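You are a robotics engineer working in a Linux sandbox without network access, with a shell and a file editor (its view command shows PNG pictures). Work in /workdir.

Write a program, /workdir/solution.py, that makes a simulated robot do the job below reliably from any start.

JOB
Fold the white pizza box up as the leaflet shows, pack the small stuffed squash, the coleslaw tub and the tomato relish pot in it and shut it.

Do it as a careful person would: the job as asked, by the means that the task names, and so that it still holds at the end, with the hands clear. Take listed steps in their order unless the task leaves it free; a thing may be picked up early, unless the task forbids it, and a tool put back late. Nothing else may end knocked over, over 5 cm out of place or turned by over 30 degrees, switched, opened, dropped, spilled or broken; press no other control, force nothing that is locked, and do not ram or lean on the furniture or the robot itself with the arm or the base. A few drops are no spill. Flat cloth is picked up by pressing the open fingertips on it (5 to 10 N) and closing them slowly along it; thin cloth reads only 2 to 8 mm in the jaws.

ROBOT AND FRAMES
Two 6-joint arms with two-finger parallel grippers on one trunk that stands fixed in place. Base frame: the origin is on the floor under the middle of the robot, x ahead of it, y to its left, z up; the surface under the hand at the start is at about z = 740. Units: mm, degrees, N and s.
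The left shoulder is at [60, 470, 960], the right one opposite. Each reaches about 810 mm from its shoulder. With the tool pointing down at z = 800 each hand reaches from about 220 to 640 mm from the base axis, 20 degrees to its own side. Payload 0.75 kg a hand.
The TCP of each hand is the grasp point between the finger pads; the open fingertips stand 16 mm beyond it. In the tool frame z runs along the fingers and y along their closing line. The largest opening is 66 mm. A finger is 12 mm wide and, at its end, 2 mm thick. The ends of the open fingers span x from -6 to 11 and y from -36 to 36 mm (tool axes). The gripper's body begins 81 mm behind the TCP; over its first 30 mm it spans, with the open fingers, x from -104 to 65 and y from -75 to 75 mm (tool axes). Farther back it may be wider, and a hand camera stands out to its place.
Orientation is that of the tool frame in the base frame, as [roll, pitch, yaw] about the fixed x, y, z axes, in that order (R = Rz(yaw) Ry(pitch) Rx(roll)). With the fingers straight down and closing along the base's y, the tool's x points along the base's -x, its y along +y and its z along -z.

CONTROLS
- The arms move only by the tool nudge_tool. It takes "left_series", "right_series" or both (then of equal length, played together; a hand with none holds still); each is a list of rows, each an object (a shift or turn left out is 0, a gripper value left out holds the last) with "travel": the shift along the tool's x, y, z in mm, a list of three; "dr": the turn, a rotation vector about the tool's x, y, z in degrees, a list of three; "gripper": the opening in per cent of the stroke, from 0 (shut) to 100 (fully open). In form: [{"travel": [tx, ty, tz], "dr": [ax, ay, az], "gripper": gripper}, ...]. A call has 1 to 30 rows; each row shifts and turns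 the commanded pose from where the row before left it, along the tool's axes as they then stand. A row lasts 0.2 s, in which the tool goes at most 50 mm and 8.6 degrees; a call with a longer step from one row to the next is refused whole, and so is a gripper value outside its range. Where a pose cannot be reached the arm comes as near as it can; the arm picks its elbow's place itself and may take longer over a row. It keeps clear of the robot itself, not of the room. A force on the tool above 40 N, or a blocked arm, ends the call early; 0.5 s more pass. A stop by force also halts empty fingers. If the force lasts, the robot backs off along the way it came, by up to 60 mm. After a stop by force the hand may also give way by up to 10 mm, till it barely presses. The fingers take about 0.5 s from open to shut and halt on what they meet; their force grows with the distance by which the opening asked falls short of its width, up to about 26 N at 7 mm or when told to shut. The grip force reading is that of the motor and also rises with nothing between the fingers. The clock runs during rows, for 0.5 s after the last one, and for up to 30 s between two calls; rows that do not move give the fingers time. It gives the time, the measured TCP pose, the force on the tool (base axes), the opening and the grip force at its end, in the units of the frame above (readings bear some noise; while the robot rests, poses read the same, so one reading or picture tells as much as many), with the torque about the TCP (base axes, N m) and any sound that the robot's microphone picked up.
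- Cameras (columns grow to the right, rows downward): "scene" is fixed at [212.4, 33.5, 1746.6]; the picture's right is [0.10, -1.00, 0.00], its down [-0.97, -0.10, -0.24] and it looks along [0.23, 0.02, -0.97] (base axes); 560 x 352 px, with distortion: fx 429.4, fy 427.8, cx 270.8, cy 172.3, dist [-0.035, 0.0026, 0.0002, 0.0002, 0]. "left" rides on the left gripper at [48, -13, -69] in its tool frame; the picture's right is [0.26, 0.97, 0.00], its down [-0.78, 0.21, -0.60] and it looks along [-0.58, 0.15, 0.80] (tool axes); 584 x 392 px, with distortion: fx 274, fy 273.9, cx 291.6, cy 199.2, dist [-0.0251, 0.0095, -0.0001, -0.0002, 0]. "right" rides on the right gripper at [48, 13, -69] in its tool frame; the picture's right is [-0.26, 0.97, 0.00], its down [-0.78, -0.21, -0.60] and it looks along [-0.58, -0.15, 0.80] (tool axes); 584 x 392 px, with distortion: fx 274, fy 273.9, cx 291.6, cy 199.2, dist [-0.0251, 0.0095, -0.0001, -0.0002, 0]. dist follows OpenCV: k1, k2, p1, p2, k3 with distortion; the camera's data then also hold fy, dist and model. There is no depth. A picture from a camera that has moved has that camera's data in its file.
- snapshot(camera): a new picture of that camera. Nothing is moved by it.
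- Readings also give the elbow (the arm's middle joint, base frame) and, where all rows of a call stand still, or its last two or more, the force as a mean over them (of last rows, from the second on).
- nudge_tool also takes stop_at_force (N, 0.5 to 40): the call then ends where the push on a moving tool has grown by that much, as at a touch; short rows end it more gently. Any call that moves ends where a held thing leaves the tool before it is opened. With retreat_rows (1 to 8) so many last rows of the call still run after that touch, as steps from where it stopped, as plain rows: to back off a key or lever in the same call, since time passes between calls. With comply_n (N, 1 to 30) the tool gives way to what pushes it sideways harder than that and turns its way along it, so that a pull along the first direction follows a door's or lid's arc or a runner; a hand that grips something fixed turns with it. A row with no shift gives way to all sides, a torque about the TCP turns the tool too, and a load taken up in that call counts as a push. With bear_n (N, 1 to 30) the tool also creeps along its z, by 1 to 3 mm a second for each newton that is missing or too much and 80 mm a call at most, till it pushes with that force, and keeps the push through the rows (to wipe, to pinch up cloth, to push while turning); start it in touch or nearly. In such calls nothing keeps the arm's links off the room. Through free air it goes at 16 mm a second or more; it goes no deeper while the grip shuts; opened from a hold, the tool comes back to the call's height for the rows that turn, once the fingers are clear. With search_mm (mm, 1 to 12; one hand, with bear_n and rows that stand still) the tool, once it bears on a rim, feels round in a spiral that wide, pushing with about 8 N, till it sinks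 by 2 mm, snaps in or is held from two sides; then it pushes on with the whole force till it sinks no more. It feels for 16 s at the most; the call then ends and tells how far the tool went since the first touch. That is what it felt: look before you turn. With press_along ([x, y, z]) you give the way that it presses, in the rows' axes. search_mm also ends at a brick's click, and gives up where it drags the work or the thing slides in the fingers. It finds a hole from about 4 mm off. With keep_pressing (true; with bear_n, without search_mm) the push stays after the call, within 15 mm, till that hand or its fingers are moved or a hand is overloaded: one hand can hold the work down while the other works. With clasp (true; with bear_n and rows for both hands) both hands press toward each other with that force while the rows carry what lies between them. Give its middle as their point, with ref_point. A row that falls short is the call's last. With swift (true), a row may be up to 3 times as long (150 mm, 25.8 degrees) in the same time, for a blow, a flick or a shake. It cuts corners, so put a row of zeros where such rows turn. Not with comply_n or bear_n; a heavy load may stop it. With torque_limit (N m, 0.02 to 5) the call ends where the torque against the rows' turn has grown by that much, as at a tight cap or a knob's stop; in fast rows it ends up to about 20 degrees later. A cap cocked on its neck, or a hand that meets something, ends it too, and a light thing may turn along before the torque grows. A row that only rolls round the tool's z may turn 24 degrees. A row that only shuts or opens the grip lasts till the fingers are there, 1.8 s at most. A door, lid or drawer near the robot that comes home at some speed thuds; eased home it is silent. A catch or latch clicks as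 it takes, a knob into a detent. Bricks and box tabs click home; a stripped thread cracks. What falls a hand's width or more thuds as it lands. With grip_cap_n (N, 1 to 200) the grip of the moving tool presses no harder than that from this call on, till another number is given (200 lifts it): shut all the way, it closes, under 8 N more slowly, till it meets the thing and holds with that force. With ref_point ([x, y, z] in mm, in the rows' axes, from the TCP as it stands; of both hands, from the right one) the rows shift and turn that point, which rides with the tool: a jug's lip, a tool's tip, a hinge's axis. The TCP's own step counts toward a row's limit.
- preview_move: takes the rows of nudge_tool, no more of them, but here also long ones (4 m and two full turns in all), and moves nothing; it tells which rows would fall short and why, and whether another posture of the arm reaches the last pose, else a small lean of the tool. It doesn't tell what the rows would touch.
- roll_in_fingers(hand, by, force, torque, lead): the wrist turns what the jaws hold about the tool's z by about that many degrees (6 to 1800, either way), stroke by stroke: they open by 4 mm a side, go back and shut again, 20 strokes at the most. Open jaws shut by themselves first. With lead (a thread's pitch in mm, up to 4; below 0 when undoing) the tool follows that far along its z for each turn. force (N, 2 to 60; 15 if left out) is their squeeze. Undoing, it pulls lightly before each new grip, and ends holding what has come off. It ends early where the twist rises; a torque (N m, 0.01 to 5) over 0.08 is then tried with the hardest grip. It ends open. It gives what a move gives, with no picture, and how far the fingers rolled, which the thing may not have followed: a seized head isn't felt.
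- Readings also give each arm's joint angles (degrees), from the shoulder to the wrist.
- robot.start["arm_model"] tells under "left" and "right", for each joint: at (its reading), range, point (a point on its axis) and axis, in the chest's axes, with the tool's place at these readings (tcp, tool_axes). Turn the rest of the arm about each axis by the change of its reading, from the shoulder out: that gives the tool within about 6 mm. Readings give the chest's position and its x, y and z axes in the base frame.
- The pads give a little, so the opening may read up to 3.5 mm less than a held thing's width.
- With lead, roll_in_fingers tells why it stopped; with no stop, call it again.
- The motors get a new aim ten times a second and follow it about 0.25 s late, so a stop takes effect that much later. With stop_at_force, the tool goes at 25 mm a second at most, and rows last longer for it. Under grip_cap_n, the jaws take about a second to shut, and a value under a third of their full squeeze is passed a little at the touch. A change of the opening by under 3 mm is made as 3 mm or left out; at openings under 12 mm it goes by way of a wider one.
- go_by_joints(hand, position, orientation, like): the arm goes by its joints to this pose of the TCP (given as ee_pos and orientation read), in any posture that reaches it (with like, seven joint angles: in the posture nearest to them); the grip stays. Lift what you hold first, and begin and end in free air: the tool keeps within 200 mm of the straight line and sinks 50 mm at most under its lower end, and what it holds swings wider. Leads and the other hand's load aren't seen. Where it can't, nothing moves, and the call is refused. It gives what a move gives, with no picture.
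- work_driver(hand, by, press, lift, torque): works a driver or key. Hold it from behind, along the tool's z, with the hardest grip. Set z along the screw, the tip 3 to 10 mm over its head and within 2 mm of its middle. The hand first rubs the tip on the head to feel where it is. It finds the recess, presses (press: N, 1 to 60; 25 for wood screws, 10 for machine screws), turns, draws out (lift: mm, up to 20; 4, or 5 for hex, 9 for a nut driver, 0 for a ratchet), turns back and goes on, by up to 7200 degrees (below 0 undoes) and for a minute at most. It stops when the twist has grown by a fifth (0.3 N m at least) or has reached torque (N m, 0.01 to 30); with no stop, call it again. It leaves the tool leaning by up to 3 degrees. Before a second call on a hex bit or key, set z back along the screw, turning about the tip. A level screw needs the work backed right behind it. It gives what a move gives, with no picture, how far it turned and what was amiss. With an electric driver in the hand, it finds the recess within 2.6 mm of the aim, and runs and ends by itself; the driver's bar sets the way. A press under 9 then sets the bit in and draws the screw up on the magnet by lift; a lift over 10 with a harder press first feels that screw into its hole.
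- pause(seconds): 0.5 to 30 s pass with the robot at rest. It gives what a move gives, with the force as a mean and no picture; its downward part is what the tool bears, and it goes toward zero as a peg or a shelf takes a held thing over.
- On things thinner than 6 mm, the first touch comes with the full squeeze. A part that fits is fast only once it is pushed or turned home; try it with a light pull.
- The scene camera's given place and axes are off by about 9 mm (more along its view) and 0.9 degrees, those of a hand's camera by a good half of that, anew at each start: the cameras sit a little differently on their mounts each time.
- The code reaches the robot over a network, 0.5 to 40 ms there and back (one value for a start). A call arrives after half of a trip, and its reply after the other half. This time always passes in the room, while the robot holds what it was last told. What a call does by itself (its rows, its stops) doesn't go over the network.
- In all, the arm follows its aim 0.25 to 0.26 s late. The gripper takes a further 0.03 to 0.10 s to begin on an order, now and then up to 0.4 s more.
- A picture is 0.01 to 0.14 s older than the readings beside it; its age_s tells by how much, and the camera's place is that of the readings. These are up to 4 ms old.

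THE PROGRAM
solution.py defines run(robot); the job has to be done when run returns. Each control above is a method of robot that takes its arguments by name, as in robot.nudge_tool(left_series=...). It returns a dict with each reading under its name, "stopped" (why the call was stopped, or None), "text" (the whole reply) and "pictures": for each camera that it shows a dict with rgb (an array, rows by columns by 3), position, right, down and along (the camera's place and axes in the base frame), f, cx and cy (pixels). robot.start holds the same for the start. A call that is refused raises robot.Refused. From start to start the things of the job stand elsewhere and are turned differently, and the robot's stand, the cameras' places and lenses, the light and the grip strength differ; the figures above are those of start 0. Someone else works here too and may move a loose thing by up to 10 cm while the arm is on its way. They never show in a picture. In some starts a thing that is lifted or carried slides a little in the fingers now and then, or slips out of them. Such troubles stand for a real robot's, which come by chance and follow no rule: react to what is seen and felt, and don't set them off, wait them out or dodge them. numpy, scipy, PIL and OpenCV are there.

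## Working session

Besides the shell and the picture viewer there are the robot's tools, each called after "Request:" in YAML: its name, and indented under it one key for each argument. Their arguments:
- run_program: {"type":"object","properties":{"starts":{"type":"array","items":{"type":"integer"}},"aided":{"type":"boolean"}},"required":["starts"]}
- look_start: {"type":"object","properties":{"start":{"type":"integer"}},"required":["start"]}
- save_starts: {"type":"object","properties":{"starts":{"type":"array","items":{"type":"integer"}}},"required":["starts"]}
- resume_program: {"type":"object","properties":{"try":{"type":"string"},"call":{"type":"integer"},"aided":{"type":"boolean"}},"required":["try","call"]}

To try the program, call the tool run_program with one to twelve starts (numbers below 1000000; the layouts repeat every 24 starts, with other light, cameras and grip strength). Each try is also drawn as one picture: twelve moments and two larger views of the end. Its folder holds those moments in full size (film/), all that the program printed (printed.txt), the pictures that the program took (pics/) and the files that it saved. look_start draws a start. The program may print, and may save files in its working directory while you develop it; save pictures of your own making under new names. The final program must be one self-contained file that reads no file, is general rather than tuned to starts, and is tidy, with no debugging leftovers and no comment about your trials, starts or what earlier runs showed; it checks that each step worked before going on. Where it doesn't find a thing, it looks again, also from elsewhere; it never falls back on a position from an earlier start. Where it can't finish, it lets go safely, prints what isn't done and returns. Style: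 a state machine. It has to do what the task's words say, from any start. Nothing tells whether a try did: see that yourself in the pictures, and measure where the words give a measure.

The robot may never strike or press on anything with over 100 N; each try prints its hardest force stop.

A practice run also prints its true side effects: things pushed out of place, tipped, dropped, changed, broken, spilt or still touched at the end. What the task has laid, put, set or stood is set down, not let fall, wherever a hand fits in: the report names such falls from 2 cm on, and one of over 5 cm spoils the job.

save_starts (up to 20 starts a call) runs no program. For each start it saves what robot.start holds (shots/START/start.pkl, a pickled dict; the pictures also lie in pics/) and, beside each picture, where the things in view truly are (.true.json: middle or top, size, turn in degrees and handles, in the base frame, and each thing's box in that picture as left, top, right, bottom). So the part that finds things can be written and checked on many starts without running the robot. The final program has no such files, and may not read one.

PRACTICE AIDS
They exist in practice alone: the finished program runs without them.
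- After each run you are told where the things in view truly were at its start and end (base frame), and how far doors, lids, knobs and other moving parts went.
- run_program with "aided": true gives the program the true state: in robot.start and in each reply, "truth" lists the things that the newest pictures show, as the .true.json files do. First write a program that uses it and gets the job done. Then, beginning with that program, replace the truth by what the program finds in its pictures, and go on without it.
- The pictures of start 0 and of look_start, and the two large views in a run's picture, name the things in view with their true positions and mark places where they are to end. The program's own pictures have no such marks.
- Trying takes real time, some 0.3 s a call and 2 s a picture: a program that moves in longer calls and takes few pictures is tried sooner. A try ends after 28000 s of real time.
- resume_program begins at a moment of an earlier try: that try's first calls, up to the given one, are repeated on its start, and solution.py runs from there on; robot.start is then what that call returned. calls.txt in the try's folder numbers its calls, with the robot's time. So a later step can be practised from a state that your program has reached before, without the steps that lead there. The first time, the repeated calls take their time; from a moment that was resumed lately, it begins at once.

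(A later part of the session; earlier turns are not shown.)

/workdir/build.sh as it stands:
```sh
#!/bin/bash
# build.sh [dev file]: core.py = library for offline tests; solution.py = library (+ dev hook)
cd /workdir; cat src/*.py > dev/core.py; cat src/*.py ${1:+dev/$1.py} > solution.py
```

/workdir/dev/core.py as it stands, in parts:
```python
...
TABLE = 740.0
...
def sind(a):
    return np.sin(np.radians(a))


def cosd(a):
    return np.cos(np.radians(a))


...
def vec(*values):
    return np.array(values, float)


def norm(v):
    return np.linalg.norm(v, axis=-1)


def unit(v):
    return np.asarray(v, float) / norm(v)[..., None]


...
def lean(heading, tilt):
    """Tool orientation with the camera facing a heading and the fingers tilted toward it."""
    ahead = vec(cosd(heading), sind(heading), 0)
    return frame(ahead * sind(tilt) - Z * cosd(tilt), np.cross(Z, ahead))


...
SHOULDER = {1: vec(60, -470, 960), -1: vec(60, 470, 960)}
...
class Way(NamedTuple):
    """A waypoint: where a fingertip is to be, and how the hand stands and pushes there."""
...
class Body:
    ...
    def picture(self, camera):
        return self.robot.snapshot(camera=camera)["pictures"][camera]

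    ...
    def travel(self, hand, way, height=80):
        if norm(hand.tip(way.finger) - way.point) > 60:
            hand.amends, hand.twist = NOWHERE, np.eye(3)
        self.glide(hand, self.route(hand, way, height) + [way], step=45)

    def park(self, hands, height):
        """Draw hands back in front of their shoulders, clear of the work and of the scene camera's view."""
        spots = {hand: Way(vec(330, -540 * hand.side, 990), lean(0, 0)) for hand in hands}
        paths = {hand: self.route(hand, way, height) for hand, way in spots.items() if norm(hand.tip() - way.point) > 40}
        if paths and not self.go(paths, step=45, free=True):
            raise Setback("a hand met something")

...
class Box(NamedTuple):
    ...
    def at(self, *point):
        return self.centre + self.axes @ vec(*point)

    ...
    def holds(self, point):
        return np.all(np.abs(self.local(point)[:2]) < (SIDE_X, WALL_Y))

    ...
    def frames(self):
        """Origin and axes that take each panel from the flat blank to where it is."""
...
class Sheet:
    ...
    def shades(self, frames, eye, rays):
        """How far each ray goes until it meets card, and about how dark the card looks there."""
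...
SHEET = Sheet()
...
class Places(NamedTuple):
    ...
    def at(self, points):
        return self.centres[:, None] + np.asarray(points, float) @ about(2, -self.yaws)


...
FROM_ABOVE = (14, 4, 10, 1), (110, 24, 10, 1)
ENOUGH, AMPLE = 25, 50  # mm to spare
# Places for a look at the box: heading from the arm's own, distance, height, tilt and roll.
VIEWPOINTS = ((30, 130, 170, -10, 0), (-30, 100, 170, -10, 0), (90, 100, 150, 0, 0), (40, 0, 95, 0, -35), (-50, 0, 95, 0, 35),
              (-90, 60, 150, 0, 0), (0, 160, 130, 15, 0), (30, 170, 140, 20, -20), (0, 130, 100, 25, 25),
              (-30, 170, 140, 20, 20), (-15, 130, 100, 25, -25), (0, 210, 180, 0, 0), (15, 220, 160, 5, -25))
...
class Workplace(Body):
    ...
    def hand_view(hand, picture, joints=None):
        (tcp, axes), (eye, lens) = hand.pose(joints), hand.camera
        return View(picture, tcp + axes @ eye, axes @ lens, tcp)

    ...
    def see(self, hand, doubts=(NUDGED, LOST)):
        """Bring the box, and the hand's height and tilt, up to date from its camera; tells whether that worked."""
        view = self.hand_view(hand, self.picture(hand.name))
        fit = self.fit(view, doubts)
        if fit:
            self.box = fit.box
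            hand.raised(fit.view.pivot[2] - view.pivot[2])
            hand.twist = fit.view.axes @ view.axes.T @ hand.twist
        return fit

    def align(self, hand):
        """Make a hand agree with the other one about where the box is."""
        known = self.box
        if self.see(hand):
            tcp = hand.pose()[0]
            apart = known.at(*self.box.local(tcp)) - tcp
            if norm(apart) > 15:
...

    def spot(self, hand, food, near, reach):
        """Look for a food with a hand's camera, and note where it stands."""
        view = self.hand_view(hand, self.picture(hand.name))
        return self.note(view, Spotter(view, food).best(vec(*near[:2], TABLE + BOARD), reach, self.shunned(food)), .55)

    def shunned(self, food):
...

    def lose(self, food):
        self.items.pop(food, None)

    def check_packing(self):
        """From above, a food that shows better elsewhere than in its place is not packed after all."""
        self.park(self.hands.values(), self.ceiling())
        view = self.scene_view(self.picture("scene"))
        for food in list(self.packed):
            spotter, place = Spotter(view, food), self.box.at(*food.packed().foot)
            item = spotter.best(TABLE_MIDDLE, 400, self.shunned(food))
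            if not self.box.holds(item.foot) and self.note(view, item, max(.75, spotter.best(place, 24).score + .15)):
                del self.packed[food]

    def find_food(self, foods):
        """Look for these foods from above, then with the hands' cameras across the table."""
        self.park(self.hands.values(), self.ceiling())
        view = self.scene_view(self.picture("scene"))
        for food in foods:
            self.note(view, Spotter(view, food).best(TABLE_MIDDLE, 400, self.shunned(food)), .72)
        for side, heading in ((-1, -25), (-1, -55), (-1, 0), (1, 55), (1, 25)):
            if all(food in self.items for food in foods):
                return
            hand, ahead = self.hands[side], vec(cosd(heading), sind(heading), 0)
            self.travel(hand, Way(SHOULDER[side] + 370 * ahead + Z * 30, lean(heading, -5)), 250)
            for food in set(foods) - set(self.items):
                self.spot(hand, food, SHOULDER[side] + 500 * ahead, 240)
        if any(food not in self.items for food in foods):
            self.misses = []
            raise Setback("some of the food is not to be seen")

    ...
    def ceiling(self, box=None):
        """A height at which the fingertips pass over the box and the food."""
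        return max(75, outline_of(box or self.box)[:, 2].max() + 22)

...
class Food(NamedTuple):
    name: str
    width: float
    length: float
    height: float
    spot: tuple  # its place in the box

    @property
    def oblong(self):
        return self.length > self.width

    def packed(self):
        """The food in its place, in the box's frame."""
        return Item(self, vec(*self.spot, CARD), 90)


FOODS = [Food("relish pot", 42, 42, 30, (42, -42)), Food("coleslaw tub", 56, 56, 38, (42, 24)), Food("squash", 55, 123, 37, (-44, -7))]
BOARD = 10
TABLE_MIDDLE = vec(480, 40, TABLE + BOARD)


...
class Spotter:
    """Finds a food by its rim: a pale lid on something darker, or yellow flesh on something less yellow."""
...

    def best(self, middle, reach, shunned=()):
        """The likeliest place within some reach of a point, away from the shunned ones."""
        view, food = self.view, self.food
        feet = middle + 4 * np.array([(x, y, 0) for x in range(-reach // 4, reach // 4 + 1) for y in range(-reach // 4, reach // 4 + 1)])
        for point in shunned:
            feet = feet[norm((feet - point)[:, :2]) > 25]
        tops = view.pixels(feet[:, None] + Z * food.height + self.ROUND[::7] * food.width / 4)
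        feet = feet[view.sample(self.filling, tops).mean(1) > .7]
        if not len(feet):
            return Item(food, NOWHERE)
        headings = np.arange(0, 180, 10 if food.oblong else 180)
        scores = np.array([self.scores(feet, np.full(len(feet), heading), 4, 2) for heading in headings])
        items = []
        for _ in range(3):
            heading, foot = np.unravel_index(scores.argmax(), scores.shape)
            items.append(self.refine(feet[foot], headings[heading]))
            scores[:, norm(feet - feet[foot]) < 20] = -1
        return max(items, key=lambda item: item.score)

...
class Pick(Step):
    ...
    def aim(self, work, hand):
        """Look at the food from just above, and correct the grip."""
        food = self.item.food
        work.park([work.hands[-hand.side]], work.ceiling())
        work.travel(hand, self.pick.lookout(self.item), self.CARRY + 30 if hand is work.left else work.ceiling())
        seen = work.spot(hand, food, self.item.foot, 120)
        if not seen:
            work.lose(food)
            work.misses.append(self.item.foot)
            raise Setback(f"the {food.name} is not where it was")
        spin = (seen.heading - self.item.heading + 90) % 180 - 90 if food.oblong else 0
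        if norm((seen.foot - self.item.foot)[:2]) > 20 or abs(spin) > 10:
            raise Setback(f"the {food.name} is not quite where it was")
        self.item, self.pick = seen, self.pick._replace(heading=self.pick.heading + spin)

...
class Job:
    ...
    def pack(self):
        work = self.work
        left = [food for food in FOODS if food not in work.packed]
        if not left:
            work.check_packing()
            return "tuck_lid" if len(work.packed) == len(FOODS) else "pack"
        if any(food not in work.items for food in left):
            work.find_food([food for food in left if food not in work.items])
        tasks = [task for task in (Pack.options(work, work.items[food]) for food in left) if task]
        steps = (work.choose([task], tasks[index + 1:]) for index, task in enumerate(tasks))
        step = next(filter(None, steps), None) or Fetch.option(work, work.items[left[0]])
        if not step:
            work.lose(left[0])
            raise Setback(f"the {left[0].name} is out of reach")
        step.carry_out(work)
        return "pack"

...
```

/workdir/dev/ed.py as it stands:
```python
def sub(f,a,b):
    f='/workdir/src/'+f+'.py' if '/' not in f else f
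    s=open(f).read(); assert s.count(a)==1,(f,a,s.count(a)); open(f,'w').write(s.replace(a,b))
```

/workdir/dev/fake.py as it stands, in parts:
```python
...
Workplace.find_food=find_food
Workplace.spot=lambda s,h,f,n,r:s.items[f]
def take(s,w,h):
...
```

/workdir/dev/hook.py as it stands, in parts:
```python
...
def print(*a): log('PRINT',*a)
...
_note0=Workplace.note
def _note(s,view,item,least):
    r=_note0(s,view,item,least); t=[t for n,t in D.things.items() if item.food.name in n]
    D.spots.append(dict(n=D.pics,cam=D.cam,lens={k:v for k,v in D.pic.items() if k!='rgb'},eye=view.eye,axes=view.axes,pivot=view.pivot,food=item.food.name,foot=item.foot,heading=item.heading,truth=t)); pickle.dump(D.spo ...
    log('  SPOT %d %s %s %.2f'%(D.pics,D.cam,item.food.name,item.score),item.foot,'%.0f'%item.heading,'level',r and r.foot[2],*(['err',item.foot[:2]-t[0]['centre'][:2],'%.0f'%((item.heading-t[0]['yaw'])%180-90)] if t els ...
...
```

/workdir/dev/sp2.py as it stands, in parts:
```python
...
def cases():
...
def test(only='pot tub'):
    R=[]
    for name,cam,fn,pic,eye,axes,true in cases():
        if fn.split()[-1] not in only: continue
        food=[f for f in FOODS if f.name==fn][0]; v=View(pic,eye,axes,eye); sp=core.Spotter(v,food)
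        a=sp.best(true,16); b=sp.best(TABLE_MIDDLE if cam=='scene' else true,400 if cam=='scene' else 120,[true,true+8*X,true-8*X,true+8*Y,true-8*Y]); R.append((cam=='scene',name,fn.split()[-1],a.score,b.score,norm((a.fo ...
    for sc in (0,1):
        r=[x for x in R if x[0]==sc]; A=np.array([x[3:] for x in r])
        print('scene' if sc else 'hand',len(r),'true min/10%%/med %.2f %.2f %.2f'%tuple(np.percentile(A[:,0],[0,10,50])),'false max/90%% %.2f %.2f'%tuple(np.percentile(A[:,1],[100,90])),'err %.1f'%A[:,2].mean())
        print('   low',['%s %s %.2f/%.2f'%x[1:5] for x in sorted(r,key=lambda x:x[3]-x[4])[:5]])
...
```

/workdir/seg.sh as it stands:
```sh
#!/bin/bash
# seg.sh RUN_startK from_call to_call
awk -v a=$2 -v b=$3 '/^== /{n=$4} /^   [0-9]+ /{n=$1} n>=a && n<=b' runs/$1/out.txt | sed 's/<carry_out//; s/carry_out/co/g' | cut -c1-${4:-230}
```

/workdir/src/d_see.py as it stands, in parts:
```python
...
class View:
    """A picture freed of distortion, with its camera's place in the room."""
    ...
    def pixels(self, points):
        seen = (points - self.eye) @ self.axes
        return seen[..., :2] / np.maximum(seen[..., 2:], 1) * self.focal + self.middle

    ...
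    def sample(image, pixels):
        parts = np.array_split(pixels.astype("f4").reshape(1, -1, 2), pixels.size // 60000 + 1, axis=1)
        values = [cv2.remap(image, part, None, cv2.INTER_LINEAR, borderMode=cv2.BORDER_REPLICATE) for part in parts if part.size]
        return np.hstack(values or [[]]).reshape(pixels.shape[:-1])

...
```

```bash
cd /workdir/dev; cat > _f.py <<'E'
from ed import sub
sub('d_see','''        solid = cv2.morphologyEx(self.dark.astype("u1"), cv2.MORPH_OPEN, np.ones((8, 8), "u1"))
        self.hidden = cv2.dilate(solid, np.ones((9, 9), "u1")).astype("f4")
        self.hidden[:3] = self.hidden[-3:] = self.hidden[:, :3] = self.hidden[:, -3:] = 1
''','''        self.covered = cv2.morphologyEx(self.dark.astype("f4"), cv2.MORPH_OPEN, np.ones((8, 8), "u1"))
        self.hidden = cv2.dilate(self.covered, np.ones((9, 9), "u1"))
        for mask in (self.covered, self.hidden):
            mask[:3] = mask[-3:] = mask[:, :3] = mask[:, -3:] = 1
''')
sub('i_pack','(blue > .55 * red) & (view.green < .7) & (blue > 40)','(blue > .78 * red) & (view.green < .9) & (blue > 40)')
sub('i_pack','np.sqrt(red + 15)) / .15 -','np.sqrt(red + 15)) / .18 -')
sub('i_pack','((-.1, .2), (0, 5))','((-.1, .2), (0, 6))')
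sub('i_pack','slack = max(slack, 1.4 * norm','slack = max(slack, 1.3 * norm')
sub('i_pack','''        seen = 1 - np.maximum(view.sample(view.hidden, inner), view.sample(view.hidden, outer))
''','''        seen = 1 - view.sample(view.covered, inner)
''')
sub('i_pack','step = step - below * view.sample','step = step - .8 * below * view.sample')
sub('i_pack','* seen + .3 * (1 - seen)).mean(1)','* seen + .15 * (1 - seen)).mean(1)')
E
python3 _f.py; cd ..; ./build.sh; cd dev; cat > _k2.py <<'E'
import sp2,core
from sh import *
for name,cam,fn,pic,eye,axes,true in sp2.cases():
    if not any(name.endswith(k) and f in fn for k,f in (('22:138','pot'),('14:132','squash'))): continue
    food=[f for f in FOODS if f.name==fn][0]; v=View(pic,eye,axes,eye); sp=Spotter(v,food); it=sp.best(TABLE_MIDDLE,400,[true,true+8*X,true-8*X,true+8*Y,true-8*Y]); print(name,true,it.foot,it.score,v.pixels(it.foot+Z*30))
E
python3 _k2.py; python3 sp2.py | cut -c1-100; ls; grep -n "Spotter" t*.py | head
```

```text
090_start14:132 [360. 106. 750.] [337.   95.5 750. ] 0.7121733 [230.6 149.9]
090_start22:138 [282.   5. 750.] [415.5 -21.5 750. ] 0.8907220088914618 [246.6  92.1]
hand 25 true min/10%/med 0.90 0.94 1.00 false max/90% 0.61 0.45 err 4.1
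   low ['092_start37:113 pot 1.00/0.61', '092_start28:114 pot 0.97/0.54', '090_start12:109 pot 0.94/
scene 24 true min/10%/med 0.62 0.93 1.00 false max/90% 0.89 0.61 err 3.5
   low ['090_start22:138 pot 0.62/0.89', '092_start9:114 tub 0.99/0.72', '090_start14:132 pot 0.93/0
_f.py
_g.py
_h.py
_i.py
_k.py
_k2.py
all.sh
cal.pkl
core.py
dry.py
e1.py
e10.py
e11.py
e12.py
e13.py
e14.py
e15.py
e16.py
e17.py
e18.py
e19.py
e2.py
e20.py
e21.py
e22.py
e23.py
e24.py
e25.py
e26.py
e27.py
e28.py
e29.py
e3.py
e30.py
e31.py
e32.py
e33.py
e34.py
e35.py
e36.py
e37.py
e38.py
e39.py
e4.py
e40.py
e41.py
e42.py
e43.py
e44.py
e45.py
e46.py
e47.py
e5.py
e6.py
e7.py
e8.py
e9.py
ed.py
fake.py
fing.py
fing2.py
flat.py
flatfit.pkl
fr.py
g1.py
g2.py
g3.py
hook.py
ik.py
kfit.py
kfit2.py
kfit3.py
kin.py
lag.py
lib0.py
lib1.py
lib2.py
lib4.py
lib5.py
p3.py
p4.py
p5.py
p6.py
p7.py
p8.py
p9.py
q2.py
rect.py
refine.py
rm.py
sh.py
sp.py
sp2.py
sq.py
sq2.py
stiff.py
t1.py
t2.py
t3.py
t4.py
t5.py
t6.py
tab.py
tf.py
tf2.py
x1.py
tf.py:12:            p=v.pixels(Spotter(v,it.food).outline(it.foot[None],np.array([it.heading]))[0][0])
tf.py:25:            t=[t for n,t in T.items() if f.name in n][0]; G=grid((480,0),(290,440)); sp=Spotter(v,f); it=sp.best(G); far=norm(G[:,:2]-t['centre'][:2])>(90 if f.oblong else 45); o2=sp.best(G[far])
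tf.py:31:        its=[Spotter(v,fd).best(grid(e,(260,260))) for fd in FOODS]; print(f[8:],*['%.2f %s %.0f'%(i.score,i.foot,i.heading) for i in its],sep=' | '); draw(v,its,'f%d'%sys.argv.index(f))
tf2.py:12:    Spotter.BOXY,Spotter.DROP,Spotter.YELLOW=b,dr,y; f=FOODS[0]._replace(width=w,length=l); R=[]
tf2.py:14:        it=Spotter(v,f).best(grid(t['centre'],(50,50))); R.append([it.score,(it.heading-t['yaw'])%180-90,it.foot[2]])
```

```bash
cd /workdir/dev; cat > _f.py <<'E'
from ed import sub
sub('i_pack','''    spot: tuple  # its place in the box
''','''    spot: tuple  # its place in the box
    likely: float  # the least score of a sighting
''')
sub('i_pack','''FOODS = [Food("relish pot", 42, 42, 30, (42, -42)), Food("coleslaw tub", 56, 56, 38, (42, 24)), Food("squash", 55, 123, 37, (-44, -7))]''',
'''FOODS = [Food("relish pot", 42, 42, 30, (42, -42), .73), Food("coleslaw tub", 56, 56, 38, (42, 24), .73),
         Food("squash", 55, 123, 37, (-44, -7), .62)]''')
sub('i_pack','''    def best(self, middle, reach, shunned=()):
        """The likeliest place within some reach of a point, away from the shunned ones."""''','''    def best(self, middle, reach, shunned=(), box=None):
        """The likeliest place within some reach of a point, away from the shunned ones and not behind the box."""''')
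sub('i_pack','''        if not len(feet):
''','''        if box and len(feet):
            sights = feet + Z * food.height - view.eye
            feet = feet[SHEET.shades(box.frames(), view.eye, unit(sights))[0] > norm(sights)]
        if not len(feet):
''')
sub('f_work','''        view = self.hand_view(hand, self.picture(hand.name))
        return self.note(view, Spotter(view, food).best(vec(*near[:2], TABLE + BOARD), reach, self.shunned(food)), .55)

    def shunned(self, food):
        return self.misses + [self.box.at(*other.packed().foot) for other in self.packed if other != food]

    def note(self, view, item, least):
        """Take a likely sighting as known, standing in the box, on the bare table or on the board."""
        if item.score < least:
            return None
''','''        view = self.hand_view(hand, self.picture(hand.name))
        return self.note(view, self.seek(view, food, near, reach))

    def seek(self, view, food, near=TABLE_MIDDLE, reach=400):
        """The likeliest place of a food, other than where another one stands or where it was sought in vain."""
        taken = ([self.box.at(*other.packed().foot) for other in self.packed if other != food]
                 + [item.foot for other, item in self.items.items() if other != food])
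        return Spotter(view, food).best(vec(*near[:2], TABLE + BOARD), reach, self.misses + taken, self.box)

    def note(self, view, item):
        """Take a likely sighting as known, standing in the box, on the bare table or on the board."""
        if item.score < item.food.likely:
            return None
''')
sub('f_work','''    def lose(self, food):
        self.items.pop(food, None)
''','''    def lose(self, food):
        self.items.pop(food, None)

    def doubt(self, item):
        """Take a sighting to have been false, and look afresh for all the food."""
        self.items, self.misses = {}, self.misses + [item.foot]
''')
sub('f_work','''            spotter, place = Spotter(view, food), self.box.at(*food.packed().foot)
            item = spotter.best(TABLE_MIDDLE, 400, self.shunned(food))
            if not self.box.holds(item.foot) and self.note(view, item, max(.75, spotter.best(place, 24).score + .15)):
                del self.packed[food]
''','''            item, in_place = self.seek(view, food), self.seek(view, food, self.box.at(*food.packed().foot), 24)
            if not self.box.holds(item.foot) and item.score > in_place.score + .15 and self.note(view, item):
                del self.packed[food]
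''')
sub('f_work','''            self.note(view, Spotter(view, food).best(TABLE_MIDDLE, 400, self.shunned(food)), .72)
''','''            self.note(view, self.seek(view, food))
''')
sub('f_work','''            for food in set(foods) - set(self.items):
                self.spot(hand, food, SHOULDER[side] + 500 * ahead, 240)
''','''            view = self.hand_view(hand, self.picture(hand.name))
            for food in foods:
                if food not in self.items:
                    self.note(view, self.seek(view, food, SHOULDER[side] + 480 * ahead, 260))
''')
sub('f_work','''        for side, heading in ((-1, -25), (-1, -55), (-1, 0), (1, 55), (1, 25)):
            if all(food in self.items for food in foods):
                return
            hand, ahead = self.hands[side], vec(cosd(heading), sind(heading), 0)
            self.travel(hand, Way(SHOULDER[side] + 370 * ahead + Z * 30, lean(heading, -5)), 250)
''','''        for side, heading, far in ((-1, -50, 370), (-1, -25, 370), (-1, -40, 270), (-1, -65, 450), (1, 55, 400), (1, 25, 370)):
            if all(food in self.items for food in foods):
                return
            hand, ahead = self.hands[side], vec(cosd(heading), sind(heading), 0)
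            self.park([self.hands[-side]], self.ceiling())
            self.travel(hand, Way(SHOULDER[side] + far * ahead + Z * 30, lean(heading, -10)), 250)
''')
sub('f_work','SHOULDER[side] + 480 * ahead, 260','SHOULDER[side] + (far + 110) * ahead, 260')
sub('f_work','''    def spot(self, hand, food, near, reach):
        """Look for a food with a hand's camera, and note where it stands."""
        view = self.hand_view(hand, self.picture(hand.name))
        return self.note(view, self.seek(view, food, near, reach))
''','''    def spot(self, hand, item):
        """Look for a food with a hand's camera near where it stood, and note where it stands."""
        view = self.hand_view(hand, self.picture(hand.name))
        return self.note(view, self.seek(view, item.food, item.foot, 120))
''')
sub('f_work','def seek(self, view, food, near=TABLE_MIDDLE, reach=400):','def seek(self, view, food, near=TABLE_MIDDLE, reach=400):')
sub('f_work','''ENOUGH, AMPLE = 25, 50  # mm to spare
''','''ENOUGH, AMPLE = 25, 50  # mm to spare
BOARD = 10
TABLE_MIDDLE = vec(480, 40, TABLE)
''')
sub('i_pack','''BOARD = 10
TABLE_MIDDLE = vec(480, 40, TABLE + BOARD)
''','')
sub('i_pack','''        seen = work.spot(hand, food, self.item.foot, 120)
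        if not seen:
            work.lose(food)
            work.misses.append(self.item.foot)
''','''        seen = work.spot(hand, self.item)
        if not seen:
            work.doubt(self.item)
''')
sub('j_main','''            work.lose(left[0])
''','''            work.doubt(work.items[left[0]])
''')
sub('/workdir/dev/hook.py','''def _note(s,view,item,least):
    r=_note0(s,view,item,least);''','''def _note(s,view,item):
    r=_note0(s,view,item);''')
sub('/workdir/dev/fake.py','Workplace.spot=lambda s,h,f,n,r:s.items[f]','Workplace.spot=lambda s,h,i:s.items[i.food]')
sub('/workdir/dev/sp2.py',"sp.best(TABLE_MIDDLE if","sp.best(TABLE_MIDDLE+Z*10 if")
E
python3 _f.py; cd ..; ./build.sh; ./seg.sh 092_start27 676 726 200 | sed 's/ r e / /' | grep -v "home_in:411" | head -64
```

```text
   676 bend:1514 [0.4 -4.2 -0.5] tip [85.5 -205.6 3.7] F [3.3 2.4 20.5] op 44.0/6 fwg=60 box 455,-66 -24
   677 bend:1514 [2.2 -3.4 -0.2] tip [85.7 -204.9 3.5] F [-2.5 -2.4 30.9] op 40.6/0 fwg=77 box 455,-66 -24
   679 straighten:1543 [4.7 -2.6 0.9] tip [86.6 -204.3 3.1] F [0.5 -2.1 23.0] op 65.4/0 fwg=43 box 455,-66 -24
   680 withdraw:1301 [-4.1 -4.6 -5.7] tip [73.8 -207.4 82.1] F [0.3 0.0 -2.4] op 66.0/0 box 455,-65 -24
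  LOOK 133 right 75 0.78 blur 1.1 moved [-3.6 -2.7] -1.3 err [1.1 -0.0] -0.0 rise 1.0 [-0.1 -0.0] fwg 44(43)~1.6 0.6s
== bend_flaps call 681 t 1190 cpu 61 angles ns=88 fs=90 nfe=88 ffe=89 nbe=96 fbe=96 fw=92 wt=81 iw=93 nw=53 fwg=44 fl=102
== raise_lid call 681 t 1190 cpu 61 angles ns=88 fs=90 nfe=88 ffe=89 nbe=96 fbe=96 fw=92 wt=81 iw=93 nw=53 fwg=44 fl=102
 STEP RaiseLid {'wing': 1, 'finger': 1} margin 29 at [456.0 -65.5] -24 cpu 0.0
   682 park:435 [-7.9 -1.2 -2.2] tip [71.2 -485.8 247.8] F [3.7 0.3 -0.1] op 66.0/0 box 455,-65 -24
   683 travel:429<calibrate l e [-6.3 -3.1 -0.5] tip [-5.4 -32.9 94.4] F [-8.0 3.4 -0.1] op 66.0/0 box 455,-65 -24
   685 travel:429<calibrate l e [1.3 0.5 -5.3] tip [-133.7 54.6 124.7] F [5.9 -3.2 -0.9] op 66.0/0 box 455,-65 -24
   687 travel:429<calibrate l e [3.8 -0.3 -0.5] tip [-75.8 119.5 139.5] F [6.0 -1.6 -1.4] op 66.0/0 box 455,-65 -24
   689 travel:429<calibrate l e [0.8 -0.2 3.0] tip [-108.7 38.2 103.0] F [-3.1 0.9 0.4] op 66.0/0 box 455,-65 -24
   691 travel:429<calibrate l e [-1.4 -0.9 1.1] tip [-170.3 -25.8 141.1] F [3.7 -2.9 -1.0] op 66.0/0 box 455,-65 -24
   693 travel:429<calibrate l e [1.3 -0.6 1.5] tip [-122.1 6.7 101.5] F [-2.4 2.5 0.0] op 66.0/0 box 455,-65 -24
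  CAL left ['96 0.91 0.8', '102 0.85 0.8', '89 0.75 0.9', '110 0.79 0.8', '131 0.91 0.8', '99 0.80 1.0'] [44.2 -12.5 -71.5]
  offsets [0.4 0.3 -1.1 -0.5 0.2 0.4] [-1.6 0.5 -5.3] res [[-0.4, 0.2, -1.3], [-1.6, -1.5, -2.9], [-0.3, -0.3, 2.4], [-1.0, -0.1, 1.2], [1.4, 0.3, 0.4], [2.7, 1.3, -0.1]] err [1.1 -0.0 0.0] -0.0037279
   695 travel:429<approach l e [1.3 0.9 -0.0] tip [-17.6 5.8 92.8] F [-5.7 1.7 1.1] op 66.0/0 box 455,-65 -24
  LOOK 140 left 99 0.92 blur 1.0 moved [0.6 0.1] -0.1 err [1.7 0.1] -0.1 rise 0.6 [-0.0 -0.0] 0.1s
   697 co:1781<step l e [-1.2 0.8 1.3] tip [-20.0 6.9 14.1] F [-6.1 2.8 2.7] op 0.0/26 box 455,-66 -24
   698 touch:1316 l e [5.2 5.8 6.3] tip [-15.4 14.2 9.1] F [4.6 0.5 32.7] op 0.0/26 box 456,-69 -24
   699 travel:429<approach [0.8 4.1 -3.5] tip [90.9 -203.4 92.8] F [-2.6 -2.7 0.7] op 66.0/0 box 456,-69 -24
  LOOK 141 right 77 0.85 blur 1.2 moved [2.0 -3.5] -0.0 err [1.1 -0.1] -0.1 rise -0.1 [0.1 -0.2] 0.1s
   701 home_in:407<lift [1.7 3.1 -0.9] tip [92.5 -207.8 9.6] F [0.8 -0.4 1.4] op 54.2/0 box 456,-69 -24
   704 lift:1798 [5.4 2.0 4.1] tip [97.6 -210.9 14.5] F [6.8 5.4 1.0] op 1.9/33 fwg=90 box 457,-69 -23
   705 lift:1801 [4.3 -11.9 1.5] tip [100.2 -148.2 116.7] F [-1.7 -7.8 -3.9] op 2.2/17 wt=88 iw=91 l=5 fwg=87 box 456,-70 -24 z747 t4
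   707 lift:1805 [1.8 -1.3 3.0] tip [98.7 -187.3 77.8] F [4.9 5.7 -0.6] op 2.2/18 fwg=88 box 455,-70 -24 z745 t2
   708 lift:1806 [-0.5 -1.3 3.3] tip [88.9 -189.1 77.9] F [-1.2 -3.0 1.5] op 49.9/0 l=-1 fwg=50 box 456,-70 -23 z744 t2
   709 withdraw:1301<lift [-4.1 -5.4 0.9] tip [84.7 -216.8 162.1] F [3.7 3.7 0.4] op 66.0/0 bw=16 box 456,-70 -23 z743 t1
  LOOK 142 right 92 0.88 blur 1.7 moved [1.0 0.5] 1.1 err [1.7 1.2] -0.0 rise -2.0 [0.2 -0.2] wt 83(89)~1.8 bw 18(16)~1.0 fwg 51(50)~1.1 0.5s
   711 travel:429<lean_over [15.5 1.0 -3.7] tip [19.1 -343.7 59.8] F [-1.5 0.4 1.5] op 66.0/0 box 457,-69 -23
   712 home_in:407<lean_over [9.7 3.4 -0.4] tip [12.4 -308.3 53.8] F [0.2 0.6 1.2] op 66.0/0 box 457,-69 -23
   715 lean_over:1816 [1.2 3.1 4.7] tip [2.2 -256.6 44.7] F [-1.0 -1.0 2.0] op 66.0/0 box 457,-69 -23
   716 lean_over:1817 [0.9 -11.9 6.9] tip [-0.7 -85.7 169.7] F [0.1 -0.8 -2.7] op 66.0/0 wt=90 iw=89 bw=82 l=10 box 458,-69 -22 z745 t2
   717 lean_over:1818 [0.2 -7.2 0.5] tip [-1.8 -82.5 163.0] F [-0.0 -0.8 4.4] op 46.5/1 bw=86 fl=112 box 459,-69 -22
   718 lean_over:1819 l e [1.1 -3.0 -5.9] tip [-23.9 173.1 131.9] F [1.7 -0.1 -2.9] op 0.0/25 fl=114 box 459,-70 -21
   719 lean_over:1821 [16.3 -0.6 19.7] tip [4.3 -119.2 123.0] F [-1.9 -6.2 -0.4] op 51.1/0 bw=73 l=3 fl=104 box 528,44 -27
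   721 lean_over:1823 [-6.9 -2.5 -0.9] tip [-4.7 -346.2 169.0] F [3.1 1.7 -2.3] op 66.0/0 l=-0 box 530,44 -27
   722 park:435 [1.1 -13.6 8.1] tip [90.5 -624.9 257.9] F [-0.3 0.9 -2.4] op 66.0/0 bw=39 box 530,44 -27
   723 co:1789<step l e [2.3 -3.7 1.4] tip [-51.9 35.1 139.2] F [1.2 -0.5 -1.3] op 66.0/0 box 530,44 -27
  LOOK 143 left 104 0.83 blur 1.2 moved [24.0 134.1] -3.5 err [2.2 1.6] 0.5 rise 2.3 [-0.3 -0.4] wt 83(91)~1.5 iw 94(89)~1.4 bw 39(39)~1.2 l 0(-0)~1.6 nw 38(53)~6.0 fwg 42(50)~4.0 1.2s
== raise_lid call 724 t 1287 cpu 69 angles ns=89 fs=90 nfe=88 ffe=89 nbe=96 fbe=95 fw=91 wt=83 iw=94 bw=39 nw=38 fwg=42 fl=103
 NOSTEP RaiseLid
PRINT raise lid: there is no room to work at the box
   725 let_go:446<run l e [1.5 1.5 -4.6] tip [-63.7 54.4 229.7] F [0.1 -0.5 -2.6] op 66.0/0 box 530,44 -27
== raise_lid call 725 t 1292 cpu 70 angles ns=89 fs=90 nfe=88 ffe=89 nbe=96 fbe=95 fw=91 wt=83 iw=94 bw=39 nw=38 fwg=42 fl=103
 NOSTEP RaiseLid
PRINT raise lid: there is no room to work at the box
== raise_lid call 725 t 1292 cpu 72 angles ns=89 fs=90 nfe=88 ffe=89 nbe=96 fbe=95 fw=91 wt=83 iw=94 bw=39 nw=38 fwg=42 fl=103
 NOSTEP RaiseLid
PRINT raise lid: there is no room to work at the box
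== raise_lid call 725 t 1292 cpu 73 angles ns=89 fs=90 nfe=88 ffe=89 nbe=96 fbe=95 fw=91 wt=83 iw=94 bw=39 nw=38 fwg=42 fl=103
 NOSTEP RaiseLid
PRINT raise lid: there is no room to work at the box
== raise_lid call 725 t 1292 cpu 75 angles ns=89 fs=90 nfe=88 ffe=89 nbe=96 fbe=95 fw=91 wt=83 iw=94 bw=39 nw=38 fwg=42 fl=103
 NOSTEP RaiseLid
PRINT raise lid: there is no room to work at the box
== raise_lid call 725 t 1292 cpu 76 angles ns=89 fs=90 nfe=88 ffe=89 nbe=96 fbe=95 fw=91 wt=83 iw=94 bw=39 nw=38 fwg=42 fl=103
 NOSTEP RaiseLid
PRINT raise lid: there is no room to work at the box
== raise_lid call 725 t 1292 cpu 78 angles ns=89 fs=90 nfe=88 ffe=89 nbe=96 fbe=95 fw=91 wt=83 iw=94 bw=39 nw=38 fwg=42 fl=103
 NOSTEP RaiseLid
PRINT raise lid: there is no room to work at the box
== raise_lid call 725 t 1292 cpu 79 angles ns=89 fs=90 nfe=88 ffe=89 nbe=96 fbe=95 fw=91 wt=83 iw=94 bw=39 nw=38 fwg=42 fl=103
```

```bash
cd /workdir; ls; wc -l src/*; cat build.sh
```

```text
build.sh
dev
last.sh
mk.sh
mont.py
pics
res.py
runs
seg.sh
shots
solution.py
src
start0
sum.py
v
    93 src/a_geom.py
   356 src/b_arm.py
   187 src/c_card.py
   264 src/d_see.py
   123 src/e_room.py
   396 src/f_work.py
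   371 src/g_fold.py
   183 src/h_lid.py
   270 src/i_pack.py
   123 src/j_main.py
  2366 total
#!/bin/bash
# build.sh [dev file]: core.py = library for offline tests; solution.py = library (+ dev hook)
cd /workdir; cat src/*.py > dev/core.py; cat src/*.py ${1:+dev/$1.py} > solution.py
```

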